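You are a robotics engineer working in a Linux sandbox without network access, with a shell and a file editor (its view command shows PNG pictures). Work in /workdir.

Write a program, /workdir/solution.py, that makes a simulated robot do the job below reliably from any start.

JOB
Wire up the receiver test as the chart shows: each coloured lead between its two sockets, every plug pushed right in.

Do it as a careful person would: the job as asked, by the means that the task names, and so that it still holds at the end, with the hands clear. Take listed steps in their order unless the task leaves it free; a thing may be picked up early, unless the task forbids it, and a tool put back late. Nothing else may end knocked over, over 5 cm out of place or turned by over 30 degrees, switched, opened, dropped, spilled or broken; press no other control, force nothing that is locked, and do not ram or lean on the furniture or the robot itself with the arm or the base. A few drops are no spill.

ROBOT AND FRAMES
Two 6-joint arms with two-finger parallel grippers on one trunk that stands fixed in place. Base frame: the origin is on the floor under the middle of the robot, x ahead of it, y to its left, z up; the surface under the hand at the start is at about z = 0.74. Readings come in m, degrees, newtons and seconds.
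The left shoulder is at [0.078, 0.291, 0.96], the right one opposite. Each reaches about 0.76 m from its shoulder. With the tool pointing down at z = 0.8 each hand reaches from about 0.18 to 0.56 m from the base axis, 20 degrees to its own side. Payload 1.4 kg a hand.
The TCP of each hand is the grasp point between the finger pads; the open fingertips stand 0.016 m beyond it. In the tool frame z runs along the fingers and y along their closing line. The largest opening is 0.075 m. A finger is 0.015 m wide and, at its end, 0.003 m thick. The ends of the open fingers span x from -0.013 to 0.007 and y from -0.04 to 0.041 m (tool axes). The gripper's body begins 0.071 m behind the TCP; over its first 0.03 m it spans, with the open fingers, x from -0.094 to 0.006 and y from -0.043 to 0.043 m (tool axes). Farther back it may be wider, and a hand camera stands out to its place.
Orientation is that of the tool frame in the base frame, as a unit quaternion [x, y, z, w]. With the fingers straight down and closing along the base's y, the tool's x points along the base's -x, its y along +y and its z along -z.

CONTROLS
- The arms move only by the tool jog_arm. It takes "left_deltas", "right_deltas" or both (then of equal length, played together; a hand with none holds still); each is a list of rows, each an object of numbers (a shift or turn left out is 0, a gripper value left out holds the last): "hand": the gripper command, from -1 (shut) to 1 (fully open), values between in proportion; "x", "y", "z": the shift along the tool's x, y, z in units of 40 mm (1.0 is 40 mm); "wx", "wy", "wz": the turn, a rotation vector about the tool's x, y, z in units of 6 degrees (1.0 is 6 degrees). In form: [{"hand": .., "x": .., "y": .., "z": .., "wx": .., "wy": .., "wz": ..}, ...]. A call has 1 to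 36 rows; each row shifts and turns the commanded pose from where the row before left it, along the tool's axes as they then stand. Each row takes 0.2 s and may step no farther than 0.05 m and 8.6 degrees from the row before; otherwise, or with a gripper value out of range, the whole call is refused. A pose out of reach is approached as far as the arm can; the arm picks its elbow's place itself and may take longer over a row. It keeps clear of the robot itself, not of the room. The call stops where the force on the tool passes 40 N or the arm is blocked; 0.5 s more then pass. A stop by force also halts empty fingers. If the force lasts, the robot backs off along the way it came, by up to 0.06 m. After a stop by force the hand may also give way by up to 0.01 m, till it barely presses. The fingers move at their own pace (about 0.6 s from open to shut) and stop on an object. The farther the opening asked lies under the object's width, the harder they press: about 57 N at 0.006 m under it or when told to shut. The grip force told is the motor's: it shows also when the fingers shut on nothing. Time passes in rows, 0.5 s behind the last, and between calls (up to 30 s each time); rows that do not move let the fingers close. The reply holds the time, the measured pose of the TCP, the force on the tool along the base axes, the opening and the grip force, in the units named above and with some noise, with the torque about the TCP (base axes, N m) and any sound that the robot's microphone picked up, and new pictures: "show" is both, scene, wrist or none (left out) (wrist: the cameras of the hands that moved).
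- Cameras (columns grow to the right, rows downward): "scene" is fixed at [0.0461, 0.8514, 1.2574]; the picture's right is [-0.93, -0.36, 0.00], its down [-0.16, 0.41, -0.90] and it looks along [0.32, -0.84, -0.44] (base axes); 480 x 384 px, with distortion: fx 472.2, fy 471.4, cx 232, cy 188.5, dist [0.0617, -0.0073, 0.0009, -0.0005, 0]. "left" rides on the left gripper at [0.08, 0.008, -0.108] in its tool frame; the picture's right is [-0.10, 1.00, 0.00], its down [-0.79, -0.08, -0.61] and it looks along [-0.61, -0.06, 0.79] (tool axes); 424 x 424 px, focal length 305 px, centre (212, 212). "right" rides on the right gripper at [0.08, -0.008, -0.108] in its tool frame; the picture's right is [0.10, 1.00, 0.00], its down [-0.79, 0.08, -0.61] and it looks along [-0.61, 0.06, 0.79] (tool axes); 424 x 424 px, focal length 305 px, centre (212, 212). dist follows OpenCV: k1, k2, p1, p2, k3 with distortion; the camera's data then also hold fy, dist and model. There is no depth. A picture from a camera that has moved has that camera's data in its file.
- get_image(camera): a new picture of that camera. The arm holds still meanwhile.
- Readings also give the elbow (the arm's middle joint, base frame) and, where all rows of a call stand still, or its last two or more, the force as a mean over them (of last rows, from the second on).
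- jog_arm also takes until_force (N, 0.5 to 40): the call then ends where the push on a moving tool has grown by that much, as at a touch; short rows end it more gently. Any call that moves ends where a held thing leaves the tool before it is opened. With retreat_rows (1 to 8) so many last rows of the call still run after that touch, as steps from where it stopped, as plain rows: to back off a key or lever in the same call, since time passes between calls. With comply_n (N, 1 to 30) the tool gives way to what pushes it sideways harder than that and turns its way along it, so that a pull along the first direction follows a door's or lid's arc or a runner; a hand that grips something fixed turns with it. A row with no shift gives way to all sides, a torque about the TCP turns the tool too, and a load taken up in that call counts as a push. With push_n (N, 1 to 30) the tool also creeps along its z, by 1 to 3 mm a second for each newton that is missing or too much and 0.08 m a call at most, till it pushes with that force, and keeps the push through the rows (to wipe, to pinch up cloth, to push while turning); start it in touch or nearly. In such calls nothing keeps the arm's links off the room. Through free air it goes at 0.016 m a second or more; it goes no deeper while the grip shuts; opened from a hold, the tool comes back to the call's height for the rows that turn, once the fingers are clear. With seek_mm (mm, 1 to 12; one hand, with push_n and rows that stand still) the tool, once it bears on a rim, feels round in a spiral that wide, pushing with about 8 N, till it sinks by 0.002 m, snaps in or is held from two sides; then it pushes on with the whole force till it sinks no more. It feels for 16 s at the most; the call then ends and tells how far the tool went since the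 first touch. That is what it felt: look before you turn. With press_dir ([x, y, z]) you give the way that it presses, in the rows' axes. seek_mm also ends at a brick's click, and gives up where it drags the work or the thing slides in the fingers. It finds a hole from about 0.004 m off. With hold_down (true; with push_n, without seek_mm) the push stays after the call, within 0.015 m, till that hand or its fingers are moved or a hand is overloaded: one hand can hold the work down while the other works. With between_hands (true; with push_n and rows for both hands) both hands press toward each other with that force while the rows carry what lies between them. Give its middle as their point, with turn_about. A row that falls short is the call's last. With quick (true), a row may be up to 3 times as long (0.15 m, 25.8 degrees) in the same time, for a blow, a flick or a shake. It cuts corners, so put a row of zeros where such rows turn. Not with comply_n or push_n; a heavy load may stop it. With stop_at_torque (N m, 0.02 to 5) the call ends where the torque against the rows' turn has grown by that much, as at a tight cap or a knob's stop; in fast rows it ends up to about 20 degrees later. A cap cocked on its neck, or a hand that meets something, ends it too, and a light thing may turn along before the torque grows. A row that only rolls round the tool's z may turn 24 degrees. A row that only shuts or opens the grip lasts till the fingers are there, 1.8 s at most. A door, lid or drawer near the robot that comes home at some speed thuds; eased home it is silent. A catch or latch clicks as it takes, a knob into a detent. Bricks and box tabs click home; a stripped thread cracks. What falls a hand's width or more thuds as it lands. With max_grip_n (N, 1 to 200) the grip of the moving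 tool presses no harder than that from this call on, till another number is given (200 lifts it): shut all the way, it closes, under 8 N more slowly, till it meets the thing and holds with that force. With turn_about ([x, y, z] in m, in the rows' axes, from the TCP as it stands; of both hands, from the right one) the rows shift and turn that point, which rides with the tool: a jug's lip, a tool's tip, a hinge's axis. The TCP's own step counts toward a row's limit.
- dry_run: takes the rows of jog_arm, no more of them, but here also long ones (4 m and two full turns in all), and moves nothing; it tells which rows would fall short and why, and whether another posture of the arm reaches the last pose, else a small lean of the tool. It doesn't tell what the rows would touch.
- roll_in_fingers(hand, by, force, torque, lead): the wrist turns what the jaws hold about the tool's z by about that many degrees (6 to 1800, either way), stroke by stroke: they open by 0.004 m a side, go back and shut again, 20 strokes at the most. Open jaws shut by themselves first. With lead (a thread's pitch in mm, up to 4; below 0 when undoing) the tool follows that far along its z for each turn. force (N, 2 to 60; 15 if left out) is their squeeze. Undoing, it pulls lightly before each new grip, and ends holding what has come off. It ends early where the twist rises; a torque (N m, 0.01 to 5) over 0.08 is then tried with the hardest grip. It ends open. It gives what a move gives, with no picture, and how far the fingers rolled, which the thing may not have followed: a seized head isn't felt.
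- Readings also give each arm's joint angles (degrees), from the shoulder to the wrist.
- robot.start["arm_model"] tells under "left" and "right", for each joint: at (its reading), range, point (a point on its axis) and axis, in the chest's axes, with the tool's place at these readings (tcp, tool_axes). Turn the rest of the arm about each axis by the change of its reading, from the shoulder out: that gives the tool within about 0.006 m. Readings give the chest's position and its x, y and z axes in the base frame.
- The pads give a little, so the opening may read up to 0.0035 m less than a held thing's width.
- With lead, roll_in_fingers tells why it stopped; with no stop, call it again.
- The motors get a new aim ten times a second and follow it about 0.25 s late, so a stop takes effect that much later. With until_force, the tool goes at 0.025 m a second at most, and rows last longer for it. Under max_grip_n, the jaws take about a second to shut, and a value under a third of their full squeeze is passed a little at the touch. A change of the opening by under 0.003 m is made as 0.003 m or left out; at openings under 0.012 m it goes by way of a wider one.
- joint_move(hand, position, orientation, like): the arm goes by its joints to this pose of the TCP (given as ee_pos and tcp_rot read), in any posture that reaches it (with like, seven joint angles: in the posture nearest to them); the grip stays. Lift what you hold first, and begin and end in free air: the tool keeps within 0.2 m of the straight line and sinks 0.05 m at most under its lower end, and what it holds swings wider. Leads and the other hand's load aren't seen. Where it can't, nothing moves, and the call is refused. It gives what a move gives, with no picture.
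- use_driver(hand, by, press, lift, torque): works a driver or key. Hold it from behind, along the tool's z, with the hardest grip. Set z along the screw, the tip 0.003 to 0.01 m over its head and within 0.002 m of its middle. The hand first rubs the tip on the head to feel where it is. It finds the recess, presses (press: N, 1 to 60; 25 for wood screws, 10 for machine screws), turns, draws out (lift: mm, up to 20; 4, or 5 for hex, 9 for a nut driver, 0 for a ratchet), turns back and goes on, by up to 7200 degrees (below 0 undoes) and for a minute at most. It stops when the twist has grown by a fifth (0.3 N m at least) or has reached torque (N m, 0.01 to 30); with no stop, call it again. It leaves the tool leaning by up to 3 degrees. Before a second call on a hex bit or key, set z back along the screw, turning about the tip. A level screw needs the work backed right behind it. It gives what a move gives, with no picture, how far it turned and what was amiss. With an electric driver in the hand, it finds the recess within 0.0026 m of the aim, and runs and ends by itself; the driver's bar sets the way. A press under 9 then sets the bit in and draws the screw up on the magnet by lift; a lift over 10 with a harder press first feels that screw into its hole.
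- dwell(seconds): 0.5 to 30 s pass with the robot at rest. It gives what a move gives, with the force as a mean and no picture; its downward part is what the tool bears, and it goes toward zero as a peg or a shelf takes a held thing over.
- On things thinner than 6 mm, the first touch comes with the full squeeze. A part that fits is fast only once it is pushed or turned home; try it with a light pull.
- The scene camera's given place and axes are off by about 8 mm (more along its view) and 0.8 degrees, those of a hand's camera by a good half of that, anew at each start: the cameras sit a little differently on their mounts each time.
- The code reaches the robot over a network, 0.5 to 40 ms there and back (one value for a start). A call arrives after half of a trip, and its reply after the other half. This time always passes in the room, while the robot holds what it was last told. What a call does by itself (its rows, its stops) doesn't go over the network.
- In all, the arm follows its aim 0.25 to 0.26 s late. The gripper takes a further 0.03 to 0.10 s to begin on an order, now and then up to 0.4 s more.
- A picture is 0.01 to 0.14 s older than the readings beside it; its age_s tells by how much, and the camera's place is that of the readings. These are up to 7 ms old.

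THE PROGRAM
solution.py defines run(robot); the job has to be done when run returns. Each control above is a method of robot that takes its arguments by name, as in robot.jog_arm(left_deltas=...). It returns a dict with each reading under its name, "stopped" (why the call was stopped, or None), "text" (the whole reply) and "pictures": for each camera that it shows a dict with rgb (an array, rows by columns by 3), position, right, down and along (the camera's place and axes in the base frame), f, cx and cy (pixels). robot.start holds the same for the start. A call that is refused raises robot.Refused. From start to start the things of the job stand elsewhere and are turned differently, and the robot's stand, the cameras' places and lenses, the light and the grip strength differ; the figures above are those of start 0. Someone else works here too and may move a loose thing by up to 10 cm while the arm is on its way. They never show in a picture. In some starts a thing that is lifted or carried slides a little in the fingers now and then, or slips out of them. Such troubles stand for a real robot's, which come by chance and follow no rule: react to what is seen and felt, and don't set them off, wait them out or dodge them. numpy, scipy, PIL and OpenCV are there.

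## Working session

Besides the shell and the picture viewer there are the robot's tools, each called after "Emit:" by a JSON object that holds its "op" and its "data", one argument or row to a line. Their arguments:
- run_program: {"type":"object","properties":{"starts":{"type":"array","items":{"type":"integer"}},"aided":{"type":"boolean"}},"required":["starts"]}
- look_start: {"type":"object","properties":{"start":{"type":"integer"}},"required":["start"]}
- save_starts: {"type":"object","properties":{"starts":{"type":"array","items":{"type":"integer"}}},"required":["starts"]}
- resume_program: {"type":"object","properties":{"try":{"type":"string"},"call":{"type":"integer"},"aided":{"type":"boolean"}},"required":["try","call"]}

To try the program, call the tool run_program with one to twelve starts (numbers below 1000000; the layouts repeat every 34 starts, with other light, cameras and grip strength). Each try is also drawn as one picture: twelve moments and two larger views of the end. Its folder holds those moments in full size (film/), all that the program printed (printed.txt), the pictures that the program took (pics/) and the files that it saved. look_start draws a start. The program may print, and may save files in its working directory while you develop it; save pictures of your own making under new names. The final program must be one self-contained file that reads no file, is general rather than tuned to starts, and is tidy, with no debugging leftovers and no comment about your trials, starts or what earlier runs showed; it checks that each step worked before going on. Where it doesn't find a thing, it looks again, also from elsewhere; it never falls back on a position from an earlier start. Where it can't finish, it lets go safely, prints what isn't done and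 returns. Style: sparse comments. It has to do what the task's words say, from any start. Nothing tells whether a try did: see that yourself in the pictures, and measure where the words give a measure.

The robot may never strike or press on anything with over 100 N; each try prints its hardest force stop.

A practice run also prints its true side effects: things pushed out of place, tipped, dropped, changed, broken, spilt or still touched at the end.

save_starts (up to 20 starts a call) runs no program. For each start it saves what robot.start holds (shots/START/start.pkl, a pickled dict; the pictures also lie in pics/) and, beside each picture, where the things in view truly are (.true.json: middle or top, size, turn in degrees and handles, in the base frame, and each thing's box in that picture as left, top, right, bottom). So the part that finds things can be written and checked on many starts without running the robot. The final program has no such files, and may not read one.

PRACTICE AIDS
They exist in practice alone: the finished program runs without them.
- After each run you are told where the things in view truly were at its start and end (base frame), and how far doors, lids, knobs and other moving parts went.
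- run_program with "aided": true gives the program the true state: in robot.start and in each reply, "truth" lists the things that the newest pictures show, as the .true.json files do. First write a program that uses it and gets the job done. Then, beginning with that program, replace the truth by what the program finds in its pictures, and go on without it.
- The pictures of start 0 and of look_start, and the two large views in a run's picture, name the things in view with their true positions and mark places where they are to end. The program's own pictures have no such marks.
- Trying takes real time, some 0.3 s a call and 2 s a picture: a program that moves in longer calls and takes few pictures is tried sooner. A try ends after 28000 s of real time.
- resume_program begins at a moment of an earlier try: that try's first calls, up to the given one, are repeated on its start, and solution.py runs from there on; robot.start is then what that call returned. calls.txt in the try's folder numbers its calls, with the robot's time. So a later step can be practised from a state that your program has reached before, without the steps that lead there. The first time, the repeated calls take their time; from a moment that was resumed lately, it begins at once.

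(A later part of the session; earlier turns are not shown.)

```bash
cd /workdir && cat src/a_geo.py src/b_view.py src/c_panel.py
```

```text
"""Wires up the receiver test.

Board frame: origin on the mat under the middle of the socket row, x into the panels, y to the left, z up.
Plug frame: origin in the middle of the plug, x towards the pin.
"""
import copy
import itertools
from collections import namedtuple

import cv2
import numpy as np
from scipy.ndimage import map_coordinates
from scipy.spatial.transform import Rotation

MAT_HEIGHT = 0.75
SOCKET_Z, SOCKET_RADIUS = 0.052, 0.007
SOCKET_Y = np.array([0.232, 0.192, 0.144, 0.104, 0.064, 0.024, -0.024, -0.064, -0.104, -0.144, -0.192, -0.232])
BOX_Y, BOX_TOP = (0.252, 0.084, -0.084, -0.252), 0.088
BOX_TINTS = np.array([[-0.28, 0.36], [-0.04, 0.08], [-0.15, -0.15], [0.24, -0.12]])
FINGER = np.array([[-46, 2.2, -30], [-16.5, 0, 1.8], [-4.3, 0, 15.3], [6.7, 0, 16], [6.7, 2.6, 16], [6.5, 7.6, -10.6],
                   [6.7, 19.6, -40]]) / 1000
PLUG_HALF, PLUG_REAR, PLUG_FRONT, PIN_TIP = 0.0057, -0.0178, 0.0131, 0.029
REST_Z = 0.0072
LEAD_TINTS = {'red': (1.04, -0.1), 'yellow': (0.2, -1.12), 'green': (-0.69, -0.5), 'blue': (-0.41, 0.54)}
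LYING = (0.003, 0.003, 1e-5, 1e-4, 1e-4, 0.15)
STIFFNESS = np.array([80, 80, 80, 10, 10, 10])
SLACK = np.radians([0.2, 0.45, 0.4, 0.4, 0.38, 0.27])
WIDEST, RELEASE, ELBOW_ROOM = 0.075, 0.018, 0.025
TRAVEL_Z, CARRY_Z = 0.105, 0.09
STANDOFF, TOUCHING, HOME = -0.046, -0.029, -0.013


def turn(axis, degrees):
    return Rotation.from_euler(axis, degrees, degrees=True).as_matrix()


def rotvec(R):
    return Rotation.from_matrix(R).as_rotvec()


def pose(p, R=np.eye(3)):
    T = np.eye(4)
    T[:3, :3], T[:3, 3] = R, p
    return T


def place(T, X):
    return np.asarray(X) @ T[:3, :3].T + T[:3, 3]


def shifted(T, d):
    return pose(d) @ T


def about(pivot, step):
    """The motion that turns by step[3:] about the pivot and shifts by step[:3]."""
    R = Rotation.from_rotvec(step[3:]).as_matrix()
    return pose(pivot - R @ pivot + step[:3], R)


def unit(v):
    return v / np.linalg.norm(v, axis=-1, keepdims=True)


def upright(M):
    u, _, vt = np.linalg.svd(M)
    return u @ vt


def heading(T):
    return np.degrees(np.arctan2(T[1, 0], T[0, 0]))


def wrap(degrees):
    return (degrees + 180) % 360 - 180


def hand_pose(p, pitch, yaw=0.0):
    """Fingers down, leaning forward by pitch."""
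    return pose(p, turn('z', yaw) @ turn('y', 180 - pitch))


inv = np.linalg.inv


class View:
    """A wrist picture; T is the camera's pose, in the base frame until it is fixed on the board."""

    def __init__(self, picture):
        self.rgb = np.asarray(picture['rgb'])[..., :3]
        self.smooth = cv2.GaussianBlur(self.rgb.astype(np.float32), (0, 0), 0.7) + 10
        self.log = np.log(self.smooth)
        self.f, self.centre = picture['f'], np.array([picture['cx'], picture['cy']]) - 0.5
        self.size = np.array(self.rgb.shape[1::-1])
        self.T = pose(picture['position'], upright(np.array([picture[k] for k in ('right', 'down', 'along')]).T))
        self.hidden = np.zeros(self.rgb.shape[:2], np.uint8)

    def seen_from(self, frame):
        other = copy.copy(self)
        other.T = inv(frame) @ self.T
        return other

    def project(self, X):
        c = (np.asarray(X) - self.T[:3, 3]) @ self.T[:3, :3]
        return c[..., :2] / np.maximum(c[..., 2:], 1e-3) * self.f + self.centre

    def on_plane(self, uv, axis, level):
        uv = np.asarray(uv, float)
        rays = np.concatenate([(uv - self.centre) / self.f, np.ones_like(uv[..., :1])], -1) @ self.T[:3, :3].T
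        reach = (level - self.T[axis, 3]) / (rays[..., axis:axis + 1] + 1e-12)
        return self.T[:3, 3] + rays * np.where(reach > 0, reach, 100)

    def lookup(self, image, uv):
        u, v = np.moveaxis(np.clip(np.round(uv), 0, self.size - 1).astype(int), -1, 0)
        return image[v, u]

    def sees(self, uv, margin=2):
        return ((uv >= margin) & (uv <= self.size - 1 - margin)).all(-1) & (self.lookup(self.hidden, uv) == 0)

    def edges(self, X, outward):
        """Picture points and normals of outline points; outward holds each one's tangent and outer side."""
        uv = self.project(X)
        t, o = (self.project(X + 1e-4 * outward[:, k]) - uv for k in (0, 1))
        n = unit(t[:, ::-1] * [1, -1] + 1e-12)
        return uv, n * np.sign((n * o).sum(1))[:, None]


def best_shift(view, image, uv, n, reach, cap=0.1):
    """The shift in pixels that lays an outline on the picture's edges."""
    gy, gx = np.gradient(np.log(cv2.GaussianBlur(image, (0, 0), 1.0)))
    steps = np.arange(-reach, reach + 1, 2)
    shifts = np.stack(np.meshgrid(steps, steps), -1).reshape(-1, 2)
    at = uv + shifts[:, None]
    rise = view.lookup(gx, at) * n[:, 0] + view.lookup(gy, at) * n[:, 1]
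    score = (np.clip(rise, -cap / 2, cap) * view.sees(at)).sum(1)
    return shifts[np.argmax(score * (1 - 0.15 * (shifts ** 2).sum(1) / reach ** 2))]


def align(layers, outline, T, pivot, sigma, reaches, start=(0,) * 6, floor=0.03):
    """Fits an object's pose T so that its outline lies where each (view, image) layer rises outward.

    Returns the pose and, for the last view, the outline points that found their edge, and how many were in sight.
    """
    step, firmness = np.r_[start, 0.0], 1 / np.square(np.r_[sigma, 0.1])
    for reach in reaches:
        found = []
        offsets = np.arange(-reach - 0.5, reach + 0.51, 0.25)
        moved = about(pivot, step[:6]) @ T
        for view, image in layers:
            X, outward = outline(view, moved)
            uv, n = view.edges(X, outward)
            seen = view.sees(uv, reach + 1)
            X, uv, n = X[seen], uv[seen], n[seen]
            at = uv[:, None] + n[:, None] * offsets[:, None]
            profile = map_coordinates(image, [at[..., 1], at[..., 0]], order=3, mode='nearest', prefilter=False)
            rise = 4 * np.gradient(profile, axis=1) / profile.mean(1, keepdims=True)
            peak = (rise * (1 - 0.3 * (reach > 2) * (offsets / reach) ** 2)).argmax(1)
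            good = (peak > 0) & (peak < len(offsets) - 1) & (rise.max(1) > floor)
            found.append((view, place(inv(moved), X[good]), (uv + n * offsets[peak][:, None])[good], n[good]))
        for _ in range(3):
            H, b = np.diag(firmness), -step * firmness
            for view, local, target, n in found:
                X = place(about(pivot, step[:6]) @ T, local)
                c = (X - view.T[:3, 3]) @ view.T[:3, :3]
                g = np.c_[n, -(n * c[:, :2]).sum(1) / c[:, 2]] * (view.f / c[:, 2:]) @ view.T[:3, :3].T
                J = np.c_[g, np.cross(X - pivot - step[:3], g), np.ones(len(X))]
                miss = ((target - view.project(X)) * n).sum(1) - step[6]
                weight = 1 / (1 + (3.5 * miss / reach) ** 2) ** 2
                H, b = H + J.T @ (J * weight[:, None]), b + J.T @ (weight * miss)
            step = step + np.linalg.solve(H, b)
    return about(pivot, step[:6]) @ T, local[np.abs(miss) < 0.7], int(seen.sum())


def rigid(X, outward):
    return lambda view, T: (place(T, X), outward @ T[:3, :3].T)


def panel_edges():
    X, normals = [], []
    for y, a in itertools.product(SOCKET_Y, np.arange(16) * np.pi / 8):
        n = np.array([0, np.cos(a), np.sin(a)])
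        X.append([0, y, SOCKET_Z] + SOCKET_RADIUS * n)
        normals.append(n)
    for y, side in itertools.product(BOX_Y, (-1, 1)):
        X += [[0, y + t, 0.0449 + side * 0.0382] for t in np.linspace(-0.07, 0.07, 24)]
        X += [[0, y + side * 0.0751, z] for z in np.linspace(0.012, 0.078, 12)]
        normals += [[0, 0, -side]] * 24 + [[0, -side, 0]] * 12
    normals = np.array(normals, float)
    return np.array(X, float), np.stack([np.cross(normals, [1, 0, 0]), normals], 1)


PANEL = panel_edges()
SOCKETS = np.c_[np.zeros(12), SOCKET_Y, np.full(12, SOCKET_Z)]


def round_spots(view, smallest, largest):
    """Middles of the dark round spots in a picture."""
    grey = view.log.mean(-1)
    dark = (grey < cv2.morphologyEx(grey, cv2.MORPH_CLOSE, np.ones((largest, largest))) - 0.35).astype(np.uint8)
    spots = []
    for contour in cv2.findContours(dark, cv2.RETR_LIST, cv2.CHAIN_APPROX_NONE)[0]:
        if len(contour) >= 2 * smallest and cv2.contourArea(contour, True) < 0:
            middle, (a, b), _ = cv2.fitEllipse(contour)
            if smallest < a and b < min(largest, 2 * a) and abs(cv2.contourArea(contour) / (np.pi * a * b / 4) - 1) < 0.06:
                spots.append(middle)
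    return np.array(spots).reshape(-1, 2)


def boxes_in_order(view, board):
    for k, y in enumerate(BOX_Y):
        top, face = (view.project(place(board, [[x, y + t, z] for t in np.linspace(-0.06, 0.06, 13)]))
                     for x, z in ((0.004, BOX_TOP), (0, 0.036)))
        seen = view.sees(top) & view.sees(face)
        if seen.sum() > 4:
            r, g, b = np.median(view.lookup(view.log, top[seen]) - view.lookup(view.log, face[seen]), 0)
            if np.linalg.norm(BOX_TINTS - [r - g, b - g], axis=1).argmin() != k:
                return False
    return True


def search_board(view):
    """The board's pose from a picture alone, or None."""
    spots = round_spots(view, 6, 27)
    guesses = []
    for (a, b), yaw in itertools.product(itertools.permutations(spots, 2), (-9, -3, 3, 9)):
        R = turn('z', yaw)
        rays = np.c_[(np.array([a, b]) - view.centre) / view.f, [1, 1]] @ view.T[:3, :3].T @ R
        rays /= rays[:, :1]
        span = rays[0] - rays[1]
        if span[1] < 4 * abs(span[2]):
            continue
        lean = R @ turn('x', np.degrees(np.arctan2(span[2], span[1])))
        for i, j in itertools.combinations(range(12), 2):
            p = view.T[:3, 3] + R @ rays[0] * (SOCKET_Y[i] - SOCKET_Y[j]) / np.linalg.norm(span) - lean @ SOCKETS[i]
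            if abs(p[2] - MAT_HEIGHT) < 0.06:
                uv = view.project(place(pose(p, lean), SOCKETS))
                miss = np.linalg.norm(uv[view.sees(uv, 8), None] - spots, axis=2).min(1)
                guesses.append(((1.5 * np.exp(-(miss / 4) ** 2) - 0.5).sum(), pose(p, lean)))
    for _, T in sorted(guesses, key=lambda g: -g[0])[:30]:
        T, found, seen = align([(view, view.smooth.min(-1))], rigid(*PANEL), T, T[:3, 3], [0.02] * 3 + [0.08] * 3,
                               (5, 4, 3, 2, 1.5))
        if len(found) > max(100, 0.75 * seen) and boxes_in_order(view, T):
            return T
    return None


def track_board(view, guess):
    """The board's pose near a guess, or None."""
    image, fits = view.smooth.min(-1), []
    X, outward = rigid(*PANEL)(view, guess)
    near = view.sees(view.project(X), -10)
    if near.sum() < 40:
        return None
    pivot = X[near].mean(0)
    scale = (pivot - view.T[:3, 3]) @ view.T[:3, 2] / view.f
    for depth, roll in itertools.product((0, -0.008, 0.008), (0, -0.03, 0.03)):
        start = np.r_[depth * view.T[:3, 2], roll * view.T[:3, 2]]
        shift = best_shift(view, image, *view.edges(place(about(pivot, start), X[near]), outward[near]), 24)
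        start[:3] += view.T[:3, :2] @ shift * scale
        T, found, seen = align([(view, image)], rigid(*PANEL), guess, pivot, [0.008] * 3 + [0.03] * 3,
                               (6, 4, 3, 2, 1.5), start)
        fits.append((len(found), seen, T))
        if len(found) > 0.7 * seen:
            break
    count, seen, T = max(fits, key=lambda f: f[0])
    return T if count > max(40, 0.4 * seen) else None


def finger_edges(gap):
    X, outward = [], []
    for side in (-1, 1):
        corners = (FINGER + [0, gap / 2, 0]) * [1, side, 1]
        for a, b, n in zip(corners, corners[1:], (9, 8, 3, 2, 12, 12)):
            X += [a + (b - a) * t for t in (np.arange(n) + 0.7) / (n + 0.4)]
            outward += [[unit(b - a), side * np.cross(unit(b - a), [-0.5, 0, 0.86])]] * n
    return np.array(X), np.array(outward)


def find_mount(views, given):
    """The camera's true pose on the tool, from the outlines of the fingers; or None."""
    layers = [(view, view.smooth.mean(-1)) for view in views]
    for view in views:
        view.T = given
    fits = []
    for depth in np.arange(-0.016, 0.017, 0.004):
        X, outward = finger_edges(views[0].gap)
        shift = best_shift(*layers[0], *views[0].edges(X + depth * given[:3, 2], outward), 44)
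        start = np.r_[given[:3, :3] @ np.r_[shift / views[0].f * 0.13, depth], 0, 0, 0]
        fits.append(align(layers, lambda view, T: rigid(*finger_edges(view.gap))(view, T), np.eye(4), given[:3, 3],
                          [0.01] * 3 + [0.008] * 3, (6, 4, 3, 2, 1.5), start, floor=0.1))
    T, found, seen = max(fits, key=lambda f: len(f[1]))
    return inv(T) @ given if len(found) > 0.7 * seen else None


def finger_mask(view, tool, gap):
    mask = np.zeros_like(view.hidden)
    outline = np.r_[FINGER, [[0.007, 0.036, -0.06], [-0.046, 0.036, -0.06]]] + [0, gap / 2, 0]
    for side in (-1, 1):
        uv = view.project(place(tool, outline * [1, side, 1]))
        cv2.fillPoly(mask, [np.round(uv).astype(np.int32)], 1)
        mask[int(uv[0, 1]) - 10:] = 1
    return cv2.dilate(mask, np.ones((5, 5)))
```

```bash
cd /workdir && cat src/d_plug.py src/f_kin.py src/g_arm.py
```

```text
def plug_outline(view, T):
    """The silhouette of a plug's body, a box with rounded edges."""
    rounding, E = 0.0012, np.eye(3)
    half = np.array([(PLUG_FRONT - PLUG_REAR) / 2, PLUG_HALF, PLUG_HALF]) - rounding
    middle = E[0] * (PLUG_FRONT + PLUG_REAR) / 2
    eye = place(inv(T), view.T[:3, 3])
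    X, outward = [], []
    for axis, sa, sb in itertools.product(range(3), (-1, 1), (-1, 1)):
        a, b = sa * E[axis - 1], sb * E[axis - 2]
        corner = middle + half * (a + b)
        ray = eye - corner
        if (ray @ a > 0) != (ray @ b > 0):
            n = unit(np.cross(E[axis], ray))
            n *= np.sign(n @ (a + b))
            along = np.linspace(-0.9, 0.9, 8 if axis else 14) * half[axis]
            X += [corner + t * E[axis] + rounding * n for t in along]
            outward += [[E[axis], n]] * len(along)
    return place(T, X), np.array(outward) @ T[:3, :3].T


def tint(log):
    return log[..., [0, 2]] - log[..., [1]]


def on_mat(view):
    u, v = np.meshgrid(*map(np.arange, view.size))
    x, y, _ = np.moveaxis(view.on_plane(np.stack([u, v], -1), 2, 0), -1, 0)
    return (x < -0.008) & (x > -0.225) & (np.abs(y) < 0.335) & (view.hidden == 0)


def colour_shares(view):
    """How much each pixel looks like each lead's colour, from 0 to 1, judged against the grey mat."""
    mat = on_mat(view)
    grey = np.median(view.log[mat] if mat.sum() > 2000 else view.log.reshape(-1, 3), 0)
    hue = tint(view.log - grey)
    plain = np.clip(2 - np.linalg.norm(hue, axis=-1) / 0.15, 0, 1)
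    light = (view.log - grey).mean(-1)
    ground = cv2.medianBlur(np.clip(128 + 100 * light * mat * plain, 0, 255).astype(np.uint8), 91)
    light = light - (ground - 128.0) / 100
    shares = {'black': plain * np.clip((-light - 0.22) / 0.28, 0, 1), 'white': plain * np.clip(light / 0.45, 0, 1)}
    for colour, full in LEAD_TINTS.items():
        share = hue @ full / (np.array(full) @ full)
        astray = np.linalg.norm(hue - share[..., None] * full, axis=-1)
        shares[colour] = np.clip(share / 0.8, 0, 1) * np.clip(2 - astray / 0.2, 0, 1)
    return shares


def plug_contrast(view, colour):
    """An image in which a plug of this colour is darker than what is around it."""
    if colour in LEAD_TINTS:
        return np.exp(-tint(view.log) @ unit(np.array(LEAD_TINTS[colour])) * 0.5)
    return view.smooth.max(-1) if colour == 'black' else 400 - view.smooth.min(-1)


def fit_plug(view, colour, T, sigma, reaches=(4, 3, 2, 1.5)):
    """Refines a plug's pose; sigma says how far it may shift and turn, in its own axes."""
    layers = [(view.seen_from(T), plug_contrast(view, colour))]
    change, found, seen = align(layers, plug_outline, np.eye(4), np.zeros(3), sigma, reaches, floor=0.015)
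    return T @ change, len(found), seen


def draw_plug(image, view, T, origin=0, grown=0.0):
    sides = (-0.0055 - grown, 0.0055 + grown)
    corners = list(itertools.product((PLUG_REAR - 4 * grown, PLUG_FRONT + grown), sides, sides))
    uv = np.clip(view.project(place(T, corners)) - origin, -2000, 2000)
    return cv2.fillConvexPoly(image, cv2.convexHull(np.round(uv * 16).astype(np.int32)), 1, shift=4)


def tail_share(view, share, T):
    uv = view.project(place(T, [[[x, y, 0] for y in np.linspace(-0.004, 0.004, 9)] for x in np.arange(-0.044, -0.023, 0.004)]))
    return (view.lookup(share, uv) * view.sees(uv)).max(1).mean()


def pin_share(view, T):
    """How clearly a bright pin stands out in front of the plug."""
    uv = view.project(place(T, [[[x, y, 0] for x in np.linspace(0.018, 0.026, 5)] for y in (-0.004, -0.001, 0, 0.001, 0.004)]))
    across = view.lookup(view.log, uv).mean((1, 2))
    return np.clip((across[1:4].max() - max(across[0], across[4])) / 0.15, 0, 1) if view.sees(uv).all() else 0.5


def match_plug(view, own, filled, middle):
    """The lying plug near a spot whose silhouette is best filled and has least of its own colour around it."""
    scale = view.f / ((middle - view.T[:3, 3]) @ view.T[:3, 2])
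    half, reach, rim = int(0.028 * scale), int(0.011 * scale), int(0.003 * scale)
    at = np.round(view.project(middle))
    inner, outer = (cv2.getRectSubPix(np.pad(image, 1), (2 * (half + reach) + 1,) * 2, at + 1) for image in (filled, own))
    tries = []
    for yaw in range(-90, 90, 10):
        mask = draw_plug(np.zeros((2 * half + 1,) * 2, np.float32), view, pose(middle, turn('z', yaw)), at - half)
        ring = cv2.dilate(mask, np.ones((2 * rim + 1,) * 2)) - mask
        match = (cv2.matchTemplate(inner, mask / mask.sum(), cv2.TM_CCORR)
                 - cv2.matchTemplate(outer, ring / ring.sum(), cv2.TM_CCORR))
        _, score, _, shift = cv2.minMaxLoc(match)
        tries.append((score, pose(view.on_plane(view.project(middle) + shift - reach, 2, REST_Z), turn('z', yaw))))
    score, T = max(tries, key=lambda t: t[0])
    ways = T, T @ pose([PLUG_REAR + PLUG_FRONT, 0, 0], turn('z', 180))
    return score, max(ways, key=lambda T: tail_share(view, own, T) + pin_share(view, T))


def lying_plugs(view, shares, colour):
    """The plugs of a colour that lie on the mat, each with a measure of how sure it is."""
    own = (shares[colour] * (view.hidden == 0)).astype(np.float32)
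    other = 0.6 * np.max([share for name, share in shares.items() if name != colour], 0).astype(np.float32)
    spots = np.stack(np.meshgrid(np.arange(-0.3, -0.008, 0.002), np.arange(-0.42, 0.42, 0.002), REST_Z), -1)[:, :, 0]
    uv = view.project(spots)
    cover = cv2.blur(view.lookup(own, uv) * view.sees(uv), (5, 5))
    cover[cv2.blur(cover, (19, 19)) > 0.7] = 0
    plugs = []
    for _ in range(24):
        _, most, _, at = cv2.minMaxLoc(cover)
        if most < 0.6:
            break
        cv2.circle(cover, at, 7, 0, -1)
        score, T = match_plug(view, own, np.maximum(own, other), spots[at[::-1]])
        if score > 0.3:
            T, found, seen = fit_plug(view, colour, T, LYING)
            whole = view.sees(view.project(place(T, [[-0.034, 0, 0], [0.018, 0, 0]]))).all()
            if whole and seen > 30 and T[0, 3] < -0.006:
                inside = own[draw_plug(np.zeros_like(view.hidden), view, T) > 0].mean()
                plugs.append((score + inside + found / seen + tail_share(view, own, T) + pin_share(view, T), T))
    return plugs


def same_plug(a, b):
    return (np.abs(place(inv(b), a[:3, 3])[:2]) < [0.03, 0.009]).all()


class Chain:
    """One arm's kinematics."""
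    JOINTS = [0, 1, 3, 4, 5, 6]

    def __init__(self, model, chest):
        self.zero = np.radians(model['at'])[self.JOINTS]
        self.points = place(chest, np.array(model['point'])[self.JOINTS])
        self.axes = unit(np.array(model['axis'])[self.JOINTS]) @ chest[:3, :3].T
        self.tool = chest @ pose(model['tcp'], upright(np.array(model['tool_axes']).T))

    def forward(self, q):
        T, axes, points = np.eye(4), [], []
        for axis, point, angle in zip(self.axes, self.points, q - self.zero):
            axes.append(T[:3, :3] @ axis)
            points.append(place(T, point))
            T = T @ about(point, np.r_[0, 0, 0, axis * angle])
        T = T @ self.tool
        return T, np.c_[np.cross(axes, T[:3, 3] - points), axes].T

    def solve(self, goal, q):
        for _ in range(20):
            T, J = self.forward(q)
            miss = np.r_[goal[:3, 3] - T[:3, 3], rotvec(goal[:3, :3] @ T[:3, :3].T)]
            if np.abs(miss).max() < 1e-6:
                break
            step = np.linalg.solve(J.T @ J + 1e-7 * np.eye(6), J.T @ miss)
            q = q + step * min(1, 0.4 / np.abs(step).max())
        return q


class Setback(Exception):
    """A step did not work; the hand lets go and the job is planned anew."""


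class Arm:
    """Moves one hand in the board frame, correcting its readings by what its camera sees of the panels."""

    def __init__(self, robot, side):
        self.robot, self.side, self.sign = robot, side, 1 if side == 'left' else -1
        chest = pose(robot.start['chest position'], upright(np.array(robot.start['chest axes']).T))
        self.chain = Chain(robot.start['arm_model'][side], chest)
        self.take(robot.start)
        self.aim = self.read
        self.board, self.offsets, self.error, self.mount = np.eye(4), np.zeros(6), np.zeros(6), None
        self.sag, self.drift, self.held = np.zeros(6), np.zeros(2), None
        self.spread = np.diag(np.square([0.03, 0.03, 0.06] + [0.035] * 6))

    def take(self, reply):
        self.reply, self.gap = reply, reply[self.side + '_finger_gap']
        self.holding = 0.008 < self.gap < 0.0135 and reply[self.side + '_finger_force'] > 12
        self.read = pose(reply[self.side + '_ee_pos'], Rotation.from_quat(reply[self.side + '_tcp_rot']).as_matrix())
        self.q = self.chain.solve(self.read, np.radians(reply[self.side + '_joint angles'])[Chain.JOINTS])

    def tool(self):
        T = self.chain.forward(self.q + self.offsets)[0]
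        return inv(self.board) @ about(T[:3, 3], self.error) @ T

    def joints(self, tool):
        T = self.board @ tool
        return self.chain.solve(about(T[:3, 3], -self.error) @ T, self.q + self.offsets) - self.offsets

    def learn(self, tool):
        """Updates the board's place and the joints' offsets from the tool's true pose; the rest is kept as a local error."""
        for update in (True, False):
            true, (T, J) = self.board @ tool, self.chain.forward(self.q + self.offsets)
            self.error = np.r_[true[:3, 3] - T[:3, 3], rotvec(true[:3, :3] @ T[:3, :3].T)]
            if update:
                x, y, _ = true[:3, 3] - self.board[:3, 3]
                H = np.c_[[[-1, 0, y], [0, -1, -x], [0, 0, 0], [0, 0, 0], [0, 0, 0], [0, 0, -1]], J]
                gain = self.spread @ H.T @ inv(H @ self.spread @ H.T + np.diag(np.square([0.005] * 3 + [0.02] * 3)))
                step, self.spread = gain @ self.error, self.spread - gain @ H @ self.spread
                self.board = about(self.board[:3, 3], np.r_[step[:2], 0, 0, 0, step[2]]) @ self.board
                self.offsets = self.offsets + step[3:]

    def rows(self, poses, step=0.04, spin=8.0):
        rows, at = [], self.aim
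        for goal in poses:
            shift, twist = goal[:3, 3] - at[:3, 3], rotvec(at[:3, :3].T @ goal[:3, :3])
            n = int(max(np.linalg.norm(shift) / step, np.degrees(np.linalg.norm(twist)) / spin)) + 1
            for k in range(n):
                R = at[:3, :3] @ Rotation.from_rotvec(twist * k / n).as_matrix()
                values = np.r_[shift @ R / 0.04, np.degrees(twist) / 6] / n
                rows.append(dict(zip(('x', 'y', 'z', 'wx', 'wy', 'wz'), values.tolist())))
            at = goal
        return rows

    def command(self, q, push=0.0, twist=(0, 0, 0)):
        """The pose to ask for so that the soft joints stand at q while the held plug is pushed towards the panels."""
        if push:
            T, J = self.chain.forward(q + self.offsets)
            force = self.board[:3, 0] * push
            lever = np.zeros(3) if self.held is None else T[:3, :3] @ place(self.held, [PIN_TIP, 0, 0])
            q = q + J.T @ np.r_[force, np.cross(lever, force) + twist] / STIFFNESS
        return self.chain.forward(q + self.sag)[0]

    def path(self, goals):
        qs = [self.q] + [self.joints(goal) for goal in goals]
        self.bound_for = qs[-1]
        qs[-1] = qs[-1] + np.clip(qs[-1] - qs[-2], -SLACK, SLACK)
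        return [self.command(q) for q in qs[1:]]

    def reaches(self, goals, push=0.0):
        qs = [self.joints(goal) for goal in goals]
        for q, goal in zip(qs, goals):
            true = self.chain.forward(q + self.offsets)[0][:3, 3] + self.error[:3]
            if np.linalg.norm(true - (self.board @ goal)[:3, 3]) > 0.001:
                return False
        poses = [self.command(q) for q in qs] + [self.command(qs[-1], push)]
        try:
            reply = self.robot.dry_run(**{self.side + '_deltas': self.rows(poses, 1, 170)})
        except self.robot.Refused:
            return False
        trace('dry', self.side, np.round(goals[-1][:3, 3] * 1000), reply['text'].replace('\n', ' ')[:260])
        return 'every row is in reach' in reply['text']

    def drive(self, poses, step=0.04, opening=None, look=False, still=0):
        """Runs through commanded poses; tells why it ended early, if it did."""
        rows = self.rows(poses, step) + [{} for _ in range(still)]
        if opening is not None:
            rows[0]['hand'] = 2 * opening / WIDEST - 1
        return play({self: (rows, poses[-1] if poses else self.aim)}, look)

    def note_sag(self):
        self.sag = self.sag + 0.4 * np.clip(self.bound_for - self.q, -0.03, 0.03)
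        trace('   lag', self.side, np.round(np.degrees(self.bound_for - self.q), 2), np.round(np.degrees(self.sag), 2))

    def move(self, *goals, free=True, **how):
        hitch = self.drive(self.path(goals), **how)
        trace('move', self.side, np.round(goals[-1][:3, 3] * 1000), 'off', np.round((self.tool() - goals[-1])[:3, 3] * 1000, 1), hitch)
        if hitch:
            raise Setback(hitch)
        if free:
            self.note_sag()

    def settle(self, goal, allowed):
        """Nudges the joints through their friction until the tool is within the allowed distances of the goal."""
        for _ in range(3):
            tool = self.tool()
            miss = goal[:3, 3] - tool[:3, 3]
            if np.linalg.norm(miss / allowed) < 1 or np.linalg.norm(miss) > 0.008:
                return
            weights = np.r_[np.min(allowed) / np.array(allowed), 0.05, 0.05, 0.05]
            A = self.chain.forward(self.q)[1] * weights[:, None]
            b = np.r_[miss, rotvec(goal[:3, :3] @ tool[:3, :3].T)] * weights
            dq = np.linalg.solve(A.T @ A + 1e-4 * np.eye(6), A.T @ b)
            aim = self.chain.solve(self.aim, self.q) - self.sag
            lead = np.maximum((aim - self.q) * np.sign(dq), 0.7 * SLACK) * np.sign(dq)
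            self.drive([self.command(np.where(np.abs(dq) * np.linalg.norm(A, axis=0) > 0.0002, self.q + dq + lead, aim))])
            trace('  settle', np.round((self.tool() - goal)[:3, 3] * 1000, 1))

    def picture(self):
        pictures = self.reply.get('pictures') or {}
        view = View(pictures.pop(self.side, None) or self.robot.get_image(camera=self.side)['pictures'][self.side])
        view.gap = self.gap
        return view

    def look(self, learn=True):
        """A picture, placed in the board frame."""
        view, tool = self.picture(), self.tool()
        view.T = tool @ self.mount
        view.hidden = finger_mask(view, tool, self.gap)
        board = track_board(view, np.eye(4))
        view.fixed = board is not None
        if view.fixed:
            view.T = inv(board) @ view.T
        view.tool = view.T @ inv(self.mount)
        trace('look', self.side, view.fixed, np.round((view.tool - tool)[:3, 3] * 1000, 1), np.round(np.degrees(rotvec(view.tool[:3, :3] @ tool[:3, :3].T)), 1), view=view)
        if view.fixed and learn:
            self.learn(view.tool)
        return view


def play(moves, look=False):
    """Plays rows on one arm or both; moves maps each arm to its rows and the pose at which they end."""
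    robot, hitch = next(iter(moves)).robot, None
    count = max(len(rows) for rows, _ in moves.values())
    for first in range(0, count, 36):
        last = min(first + 36, count)
        reply = robot.jog_arm(**{arm.side + '_deltas': (rows + [{}] * count)[first:last] for arm, (rows, _) in moves.items()},
                              show='wrist' if look and last == count else 'none')
        hitch = reply['stopped'] or ('out of reach' if 'hand out of reach' in reply['text'] else None)
        if hitch:
            break
    for arm, (_, aim) in moves.items():
        arm.take(reply)
        arm.aim = arm.read if reply['stopped'] or last < count or arm.side + ' hand out of reach' in reply['text'] else aim
    return hitch


def move_both(goals, **how):
    paths = {arm: arm.path(poses) for arm, poses in goals.items()}
    hitch = play({arm: (arm.rows(path), path[-1]) for arm, path in paths.items()}, **how)
    trace('both', hitch)
    for arm in goals if not hitch else ():
        arm.note_sag()
    return hitch
```

```bash
cd /workdir && cat src/h_hand.py src/j_job.py
```

```text
def grip(pitch, tip):
    """The tool's pose on a lying plug, with the fingertips at tip along it and just clear of the mat."""
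    s, c = np.sin(np.radians(pitch)), np.cos(np.radians(pitch))
    return hand_pose([tip - 0.016 * s + 0.0014 * c, 0, 0.016 * c + 0.0067 * s - 0.0032], pitch)


def raised(T, height):
    return shifted(T, [0, 0, max(0, height - T[2, 3])])


def clears_boxes(tool):
    corners = np.array([[-0.004, 0.014, 0.016], [-0.094, 0.043, -0.071], [-0.094, 0.055, -0.11], [0.007, 0.055, -0.07],
                        [0.1, 0.03, -0.09], [0.007, 0.014, 0.016]])
    hull = np.linspace(corners, np.roll(corners, 1, 0), 30).reshape(-1, 3)
    x, _, z = place(tool, np.r_[hull, hull * [1, -1, 1]]).T
    return not ((x > -0.003) & (z < BOX_TOP + 0.003) | (x > 0.01) & (z < BOX_TOP + 0.018)).any()


def unrolled(T):
    return pose(T[:3, 3], turn('z', heading(T)) @ turn('y', -np.degrees(np.arcsin(T[2, 0]))))


def between_fingers(T):
    """A plug's pose in the tool frame, squared up as the fingers will have it."""
    return pose(T[:3, 3] * [1, 0, 1], turn('y', np.degrees(np.arctan2(-T[2, 0], T[0, 0]))))


def straddle(T, hold, obstacles):
    """The opening and sideways shift that put each finger midway between the plug and its neighbour."""
    x, y, _ = place(inv(T), obstacles).T
    beside = (x > hold[0, 3] - 0.008) & (x < hold[0, 3] + 0.018)
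    left, right = ((np.min(side * y[beside & (side * y > 0.011)], initial=0.025) + PLUG_HALF) / 2 - 0.0013 for side in (1, -1))
    return left + right, (left - right) / 2


def aim_at(arm, colour, T):
    """The plug's pose as the hand's camera sees it now."""
    view = arm.look()
    T, found, seen = fit_plug(view, colour, T, (0.0002, 0.003, 0.003, 0.003, 0.005, 0.1), (6, 4, 3, 2, 1.5))
    trace('plug', np.round(T[:3, 3] * 1000, 1), np.round(np.degrees(rotvec(T[:3, :3])), 1), found, seen, truth=(arm, colour, T), draw=(view, T))
    if found <= 0.25 * seen:
        raise Setback('the %s plug is not where it was' % colour)
    return unrolled(T)


def pick(arm, plug, hold, obstacles):
    """Grips a plug and notes its pose in the tool frame."""
    opening, aside = straddle(plug.T, hold, obstacles)
    around = shifted(hold, [0, aside, 0])
    above = shifted(plug.T @ around, [0, 0, 0.05])
    arm.move(raised(above, TRAVEL_Z), above, opening=opening, look=True)
    T = aim_at(arm, plug.colour, plug.T)
    for _ in range(3):
        arm.move(shifted(T @ around, [0, 0, 0.017]), step=0.02, look=True)
        T = aim_at(arm, plug.colour, T)
        arm.settle(shifted(T @ around, [0, 0, 0.017]), [0.004, 0.002, 0.006])
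        arm.move(T @ around, step=0.01, free=False)
        arm.settle(T @ around, [0.0015, 0.003, 0.0015])
        if (arm.tool() - T @ around)[2, 3] < 0.003:
            break
        trace('BLOCKED', np.round((arm.tool() - T @ around)[:3, 3] * 1000, 1))
    else:
        raise Setback('the fingers do not get down beside the %s plug' % plug.colour)
    arm.drive([], opening=0, still=1, look=True)
    view = arm.look()
    held = refit_held(view, plug.colour, between_fingers(inv(view.tool) @ T))
    trace('gripped', arm.gap, round(opening * 1000), round(aside * 1000, 1), np.round((inv(held) - hold)[:3, 3] * 1000, 1), truth=(arm, plug.colour, view.tool @ held), draw=(view, view.tool @ held))
    if not arm.holding or (np.abs(inv(held) - hold)[:3, 3] > 0.004).any():
        raise Setback('the fingers did not close well on the %s plug' % plug.colour)
    arm.held = held


def carry(arm, colour, goal):
    """Takes the held plug to a pose by way of the free air above the cords."""
    goal = goal @ inv(arm.held)
    arm.move(raised(arm.tool(), CARRY_Z), raised(goal, CARRY_Z), goal, step=0.025, look=True)
    if not arm.holding:
        raise Setback('the %s plug slipped out' % colour)
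    view = arm.look()
    before, arm.held = arm.held, refit_held(view, colour, arm.held)
    trace('held', np.round((inv(before) @ arm.held)[:3, 3] * 1000, 1), np.round(np.degrees(rotvec((inv(before) @ arm.held)[:3, :3])), 1), truth=(arm, colour, view.tool @ arm.held), draw=(view, view.tool @ arm.held))
    return view


def refit_held(view, colour, held):
    """Where the plug sits in the fingers now."""
    fits = []
    for z in (0, -0.002, 0.002):
        guess = view.tool @ held @ pose([0, 0, z])
        T, found, seen = fit_plug(view, colour, guess, (0.0002, 0.0002, 0.002, 0.001, 0.006, 0.001), (3, 2, 1.5))
        fits.append((found - 2 * bool(z), T))
    trace('  refit', [f[0] for f in fits], seen)
    return between_fingers(inv(view.tool) @ max(fits, key=lambda f: f[0])[1])


def let_go(arm, look=False):
    arm.drive([], opening=max(RELEASE, arm.gap), still=1)
    tool, arm.held = arm.tool(), None
    arm.move(shifted(tool, [0, 0, 0.02]), raised(shifted(tool, [0, 0, 0.05]), TRAVEL_Z), step=0.02, look=look)


def lay(arm, colour, spot):
    carry(arm, colour, shifted(spot, [0, 0, 0.02]))
    goal = spot @ inv(arm.held)
    arm.move(goal, step=0.01, free=False)
    arm.settle(goal, [0.002, 0.0015, 0.003])
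    let_go(arm)


def socket_pose(view, socket):
    """The boxes stand loose, so each is fitted by itself."""
    mine = np.abs(PANEL[0][:, 1] - BOX_Y[(socket + 2) // 4]) < 0.08
    T, found, _ = align([(view, view.smooth.min(-1))], rigid(PANEL[0][mine], PANEL[1][mine]), np.eye(4), SOCKETS[socket],
                        [0.001, 0.002, 1e-5, 1e-5, 1e-5, 0.01], (3, 2, 1.5))
    return (T if len(found) > 25 else np.eye(4)) @ pose(SOCKETS[socket])


def plug_in_socket(view, colour, socket):
    """The pose of the plug that sticks in a socket, the share of its outline that was found, and how much is in sight."""
    hole = socket_pose(view, socket)
    fits = [fit_plug(view, colour, hole @ pose([x, 0, 0]), (0.002, 0.0002, 0.0002, 0.1, 0.005, 0.005), (3, 2, 1.5))
            for x in np.arange(HOME, TOUCHING, -0.003)]
    T, found, seen = max(fits, key=lambda fit: fit[1])
    trace('inspect', socket, np.round((inv(hole) @ T)[:3, 3] * 1000, 1), [f[1] for f in fits], seen, draw=(view, T))
    return T, (inv(hole) @ T)[0, 3], found / max(seen, 1), seen


def press(arm, poses, still=0):
    """Tells whether the plug was heard to snap in."""
    arm.drive(poses, look=True, still=still)
    return 'snap' in arm.reply['text']


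def peck(arm, tool_at):
    """Draws back, brings the pin to the panel with every joint turning one way, and presses lightly."""
    touch = arm.joints(tool_at(TOUCHING + 0.002))
    way = (touch - arm.joints(tool_at(TOUCHING - 0.008))) / 0.01
    lead = SLACK * np.sign(way)
    back = arm.command(touch - np.sign(way) * np.maximum(0.01 * np.abs(way), 0.014) - lead)
    near, there = (arm.command(touch + d * way + lead) for d in (-0.005, 0))
    firm = [arm.command(touch + lead, 3), arm.command(touch + 0.003 * way + lead, 7)]
    return press(arm, [back, back, near, near, there, there] + firm, still=1)


def push(arm, tool_at, force, wiggle):
    """Pushes, rocks the plug a little so that it cannot bind, and eases off again within one call."""
    home = arm.joints(tool_at(HOME))
    poses = [arm.command(arm.joints(tool_at(min(HOME, TOUCHING + f / 750))), f) for f in np.arange(10, force, 4)]
    poses += [arm.command(home, force, wiggle * np.array([0, pitch, yaw]))
              for pitch, yaw in ((0, 0), (0, 0), (1, 0), (0, 0.7), (-1, 0), (0, -0.7), (0, 0))]
    poses += [arm.command(home, f) for f in np.linspace(force - 4, 2, 4)]
    trace('push', force, wiggle)
    return press(arm, poses)


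def pin_tip(arm, colour, socket):
    """A picture, the socket's pose in it, and where the held plug's pin ends from the socket's mouth."""
    if not arm.holding:
        raise Setback('the %s plug slipped out' % colour)
    view = arm.look(learn=False)
    trace('  refit would', np.round((inv(arm.held) @ refit_held(view, colour, arm.held))[:3, 3] * 1000, 1))
    hole = socket_pose(view, socket)
    tip = place(inv(hole) @ view.tool @ arm.held, [PIN_TIP, 0, 0])
    trace('tip', np.round(tip * 1000, 1), 'drift', np.round(arm.drift * 1000, 1), np.round(np.degrees(rotvec((inv(hole) @ view.tool @ arm.held)[:3, :3])), 1), truth=(arm, colour, view.tool @ arm.held), draw=(view, view.tool @ arm.held))
    return view, hole, tip


def push_home(arm, colour, socket, view, hole, tip):
    """Pushes while the pin goes on in; tells whether it snapped, and how deep it is."""
    first = tip[0]
    for force, wiggle in ((22, 0.1), (24, 0.25), (25, 0.4)):
        arm.learn(view.tool)
        if push(arm, lambda x: hole @ pose([x, *tip[1:]]) @ inv(arm.held), force, wiggle):
            return True, HOME - TOUCHING
        view, hole, tip = pin_tip(arm, colour, socket)
        if arm.reply['stopped'] or tip[0] < min(first + 0.002, 0.006):
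            break
    return False, tip[0]


def seat(arm, colour, socket):
    """Pecks until the pin is in, then pushes; after each miss the picture and the places tried guide the next peck."""
    hole = socket_pose(carry(arm, colour, pose(SOCKETS[socket] + [STANDOFF, 0, 0])), socket)
    steps = np.arange(-24, 25) * 0.00025
    grid = np.stack(np.meshgrid(steps, steps), -1)
    belief, target = (1 + ((grid / [0.001, 0.0016]) ** 2).sum(-1)) ** -2.5, np.zeros(2)

    def tool_at(x):
        return hole @ pose([x, *(target - arm.drift)]) @ inv(arm.held)

    for attempt in range(14):
        if peck(arm, tool_at):
            return True
        if arm.reply['stopped']:
            break
        view, hole, tip = pin_tip(arm, colour, socket)
        if tip[0] > 0.002 and np.linalg.norm(tip[1:]) < 0.006:
            error = arm.board, arm.offsets, arm.error
            snapped, depth = push_home(arm, colour, socket, view, hole, tip)
            if depth > 0.006:
                return snapped
            arm.board, arm.offsets, arm.error = error
        sight = place(hole, tip) - view.T[:3, 3]
        slide = -0.7 * np.clip(tip[0], -0.002, 0.004) * sight / sight[0]
        arm.held = shifted(arm.held, slide @ view.tool[:3, :3] * [1, 0, 1])
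        tip = tip + slide
        arm.drift = arm.drift + max(1 / (attempt + 1.2), 0.5) * (tip[1:] - target)
        if np.linalg.norm(arm.drift) > 0.014:
            break
        belief = belief * (1 - 0.9 * np.exp(-(np.linalg.norm(grid - tip[1:], axis=-1) / 0.0013) ** 4))
        target = grid.reshape(-1, 2)[cv2.GaussianBlur(belief, (0, 0), 3).argmax()]
    arm.drift = np.zeros(2)
    arm.move(shifted(arm.tool(), [-0.02, 0, 0]), step=0.01)
    raise Setback('the %s plug found no hole' % colour)


Plug = namedtuple('Plug', 'colour T')
INSERTING = (grip(38, -0.0085), grip(34, -0.0075))
OUTLOOKS = ((-0.11, 0.155, 0.16, 0), (-0.12, 0.23, 0.17, 0), (-0.1, 0.1, 0.15, 5), (-0.16, 0.2, 0.18, 0))
SHIFTING = [grip(pitch, tip) for pitch in (38, 30, 20, 10, 0) for tip in (-0.004, 0.003, -0.009)]


class Bench:
    def __init__(self, robot):
        self.arms = [Arm(robot, 'left'), Arm(robot, 'right')]
        self.wiring, self.loose, self.seated = {}, [], {}
        self.home, self.pushes = set(), np.zeros(12)

    def park(self):
        move_both({arm: [inv(arm.board) @ hand_pose([0.29, 0.31 * arm.sign, 0.95], 20)] for arm in self.arms})

    def find_board(self):
        move_both({arm: [raised(arm.read, 0.98)] for arm in self.arms})
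        given, found = {}, {}
        for y, z, pitch in ((0.13, 0.94, 37), (0.2, 0.99, 30), (0.11, 0.92, 46), (0.25, 0.95, 38)):
            move_both({arm: [hand_pose([0.31, y * arm.sign, z], pitch)] for arm in self.arms}, look=True)
            for arm in self.arms:
                view = arm.picture()
                board = search_board(view)
                camera, given[arm] = view.T, inv(arm.read) @ view.T
                if arm.mount is None:
                    arm.mount = find_mount([view], given[arm])
                if board is not None and arm.mount is not None:
                    found[arm] = inv(board) @ camera @ inv(arm.mount), arm.q
                trace('search', arm.side, board is not None, arm.mount is not None, view=view)
            if len(found) == 2 and all(np.array_equal(q, arm.q) for arm, (_, q) in found.items()):
                break
        else:
            raise Setback('the instruments were not found')
        boards = [arm.read @ inv(tool) for arm, (tool, _) in found.items()]
        x, y, _ = np.mean(boards, 0)[:3, 3]
        for arm, (tool, _) in found.items():
            arm.board = pose([x, y, MAT_HEIGHT], turn('z', np.mean([heading(board) for board in boards])))
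            arm.learn(tool)

    def read_chart(self):
        self.wiring = dict(red=(0, 3), black=(1, 2), yellow=(4, 6), green=(5, 7), blue=(8, 11), white=(9, 10))

    def open_sockets(self, colour):
        return [socket for socket in self.wiring[colour] if socket not in self.seated]

    def lead_of(self, socket):
        return next(colour for colour, sockets in self.wiring.items() if socket in sockets)

    def plugs(self, colour):
        return [plug for plug in self.loose if plug.colour == colour]

    def survey(self):
        """Looks for the loose plugs, from more places if some are missing."""
        sightings = []
        for x, y, z, pitch in OUTLOOKS:
            move_both({arm: [hand_pose([x, y * arm.sign, z], pitch)] for arm in self.arms}, look=True)
            for arm in self.arms:
                view = arm.look()
                for socket, T in self.seated.items():
                    draw_plug(view.hidden, view, T, grown=0.002)
                shares = colour_shares(view)
                for colour in filter(self.open_sockets, self.wiring):
                    sightings += [(sure - abs(T[1, 3] - view.T[1, 3]) - 0.5 * (not view.fixed), Plug(colour, T))
                                  for sure, T in lying_plugs(view, shares, colour)]
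            self.loose, doubts = [], False
            for sure, plug in sorted(sightings, key=lambda s: -s[0]):
                known = self.plugs(plug.colour)
                if (sure > 2.9 and len(known) < len(self.open_sockets(plug.colour))
                        and not any(same_plug(plug.T, other.T) for other in known)):
                    self.loose.append(plug)
                    doubts = sure < 3.4
            trace('survey', doubts, *['%s %.0f,%.0f,%.0f' % (p.colour[:3], *p.T[:2, 3] * 1000, heading(p.T)) for p in sorted(self.loose, key=lambda p: -p.T[1, 3])])
            if len(self.loose) + len(self.seated) == 12 and not doubts:
                break
        self.park()

    def obstacles(self, plug):
        """Points along the sides of the other plugs and the near part of their cords."""
        body = [[x, y, 0] for x in np.linspace(PLUG_REAR, PLUG_FRONT, 8) for y in (-PLUG_HALF, PLUG_HALF)]
        cord = [[x, y, 0] for x in np.arange(-0.085, PLUG_REAR, 0.004) for y in (-0.003, 0.003)]
        others = [other.T for other in self.loose] + list(self.seated.values())
        return np.vstack([place(T, body + cord) for T in others if T is not plug.T] + [np.ones(3)])

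    def order(self):
        """The middle leads go first, and inner ones before those that span them."""
        ends = {colour: SOCKET_Y[list(sockets)] for colour, sockets in self.wiring.items()}
        return sorted(ends, key=lambda colour: abs(ends[colour].sum()) + np.ptp(ends[colour]) - 0.01 * ends[colour].sum())

    def shade(self, y, colours):
        """How far a plug at y would lie under the cords of these leads, once they are plugged in."""
        spans = [SOCKET_Y[list(self.wiring[colour])] for colour in colours]
        return sum(np.maximum(0, np.minimum(y - span.min(), span.max() - y) + ELBOW_ROOM) for span in spans)

    def crowding(self, y, colour):
        return sum(np.maximum(0, ELBOW_ROOM - np.abs(y - plug.T[1, 3])) for plug in self.loose if plug.colour != colour)

    def arms_for(self, *ys):
        return sorted(self.arms, key=lambda arm: -arm.sign * (np.mean(ys) + arm.board[1, 3]))

    def can_pick(self, arm, T, hold):
        goal = T @ hold
        return clears_boxes(goal) and arm.reaches([raised(goal, TRAVEL_Z), shifted(goal, [-0.003, 0, -0.002])])

    def way_in(self, T, socket):
        """An arm and a grip that take a plug from T into the socket, or None."""
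        for hold, arm in itertools.product(INSERTING, self.arms_for(T[1, 3], SOCKET_Y[socket])):
            goals = [pose(SOCKETS[socket] + [x, 0, z]) @ hold for x, z in ((STANDOFF, 0.03), (STANDOFF, 0), (HOME + 0.005, 0))]
            if self.can_pick(arm, T, hold) and arm.reaches(goals, 26):
                return arm, hold
        return None

    def shift(self, plug, spot):
        """Lays a plug at another spot of the mat; tells whether an arm could reach both."""
        for hold, arm in itertools.product(SHIFTING, self.arms_for(plug.T[1, 3], spot[1, 3])):
            for tilt in (0, 8, 16):
                rest = shifted(spot, [0, 0, 0.0004 * tilt]) @ pose([0, 0, 0], turn('y', -tilt))
                if clears_boxes(rest @ hold):
                    if self.can_pick(arm, plug.T, hold) and self.can_pick(arm, rest, hold):
                        trace('SHIFT', plug.colour, np.round(plug.T[:2, 3] * 1000), np.round(spot[:2, 3] * 1000), arm.side, tilt)
                        pick(arm, plug, hold, self.obstacles(plug))
                        lay(arm, plug.colour, rest)
                        return True
                    break
        return False

    def spots(self, y, socket):
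        """Spots at y from which a plug can be taken to its socket; beside another plug it is best set ahead."""
        close = [plug for plug in self.loose if 0.01 < abs(plug.T[1, 3] - y) < 0.03 and plug.colour != self.lead_of(socket)]
        for x in (-0.04, -0.062) if close else (-0.062, -0.05, -0.039):
            spot = pose([x, y, REST_Z])
            if self.way_in(spot, socket):
                yield spot

    def make_room(self, colour, earlier):
        """Moves a plug of this lead from under where the earlier leads will hang; tells whether it did."""
        plugs = sorted(self.plugs(colour), key=lambda plug: plug.T[1, 3])
        now = np.array([plug.T[1, 3] for plug in plugs])
        ys = np.r_[now, np.arange(-0.32, 0.321, 0.002)]
        pairs = np.stack(np.meshgrid(ys, ys), -1).reshape(-1, 2)
        width = pairs[:, 1] - pairs[:, 0]
        pinch = np.c_[self.shade(pairs, earlier), self.crowding(pairs, colour), np.clip(width, ELBOW_ROOM, 0.12) - width]
        pair = pairs[((pinch ** 2).sum(1) / 0.0006 + (np.abs(pairs - now) + 0.05 * (pairs != now)).sum(1)).argmin()]
        k = int(pair[1] > now[1] or pair[0] == now[0])
        socket = self.wiring[colour][1 - k]
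        return pair[k] != now[k] and any(self.shift(plugs[k], spot) for spot in self.spots(pair[k], socket))

    def next_plug(self, colour):
        plugs, sockets = sorted(self.plugs(colour), key=lambda plug: -plug.T[1, 3]), self.open_sockets(colour)
        if len(plugs) < 2:
            return plugs[0], min(sockets, key=lambda socket: abs(SOCKET_Y[socket] - plugs[0].T[1, 3]))

        def strain(k, j):
            apart = (SOCKET_Y[sockets[j]] - plugs[1 - k].T[1, 3]) * (1 - 2 * k)
            return max(0, apart - 0.1) + 0.05 * (k != j) + (apart < 0.025)

        k, j = min(itertools.product((0, 1), (0, 1)), key=lambda kj: strain(*kj))
        return plugs[k], sockets[j]

    def leave_in(self, arm, socket, snapped):
        let_go(arm, look=True)
        T, x, share, seen = plug_in_socket(arm.look(), self.lead_of(socket), socket)
        self.seated.pop(socket, None)
        if snapped or share > 0.4:
            self.seated[socket] = T
        if snapped:
            self.home.add(socket)

    def push_again(self, socket):
        plug = Plug(self.lead_of(socket), self.seated[socket])
        self.pushes[socket] += 1
        arm, hold = self.way_in(plug.T, socket)
        trace('AGAIN', socket, arm.side)
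        pick(arm, plug, hold, self.obstacles(plug))
        self.leave_in(arm, socket, push_home(arm, plug.colour, socket, *pin_tip(arm, plug.colour, socket))[0])

    def step(self):
        for socket in self.seated:
            if socket not in self.home and self.pushes[socket] < 2:
                return self.push_again(socket)
        order = self.order()
        todo = [colour for colour in order if self.open_sockets(colour) and self.plugs(colour)]
        if not todo:
            raise Setback('no loose plug in sight')
        if len(self.open_sockets(todo[0])) == 2:
            for colour in todo[1:]:
                under = [self.shade(plug.T[1, 3], todo[:1]) > 0.008 for plug in self.plugs(colour)]
                if len(under) == 2 and any(under) and self.make_room(colour, order[:order.index(colour)]):
                    return
        plug, socket = self.next_plug(todo[0])
        way = self.way_in(plug.T, socket)
        if way:
            arm, hold = way
            trace('SEAT', plug.colour, np.round(plug.T[:2, 3] * 1000), round(heading(plug.T)), socket, arm.side)
            pick(arm, plug, hold, self.obstacles(plug))
            self.leave_in(arm, socket, seat(arm, plug.colour, socket))
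        elif not any(self.shift(plug, spot) for spot in self.spots(plug.T[1, 3], socket)):
            raise Setback('no arm reaches the %s plug' % plug.colour)

    def recover(self):
        for arm in self.arms:
            if arm.tool()[2, 3] < TRAVEL_Z + 0.02:
                try:
                    let_go(arm)
                except Setback:
                    pass

    def work(self):
        self.find_board()
        self.read_chart()
        setbacks = 0
        while len(self.home) < 12 and setbacks < 6:
            self.survey()
            trace('STEP', bench=self)
            try:
                self.step()
            except Setback as setback:
                trace('SETBACK', setback)
                setbacks += 1
                self.recover()


def run(robot):
    bench = Bench(robot)
    try:
        bench.work()
    except Setback as setback:
        print('Stopped:', setback)
    bench.park()
    print('Plugs seated: %d of 12' % len(bench.home))
```

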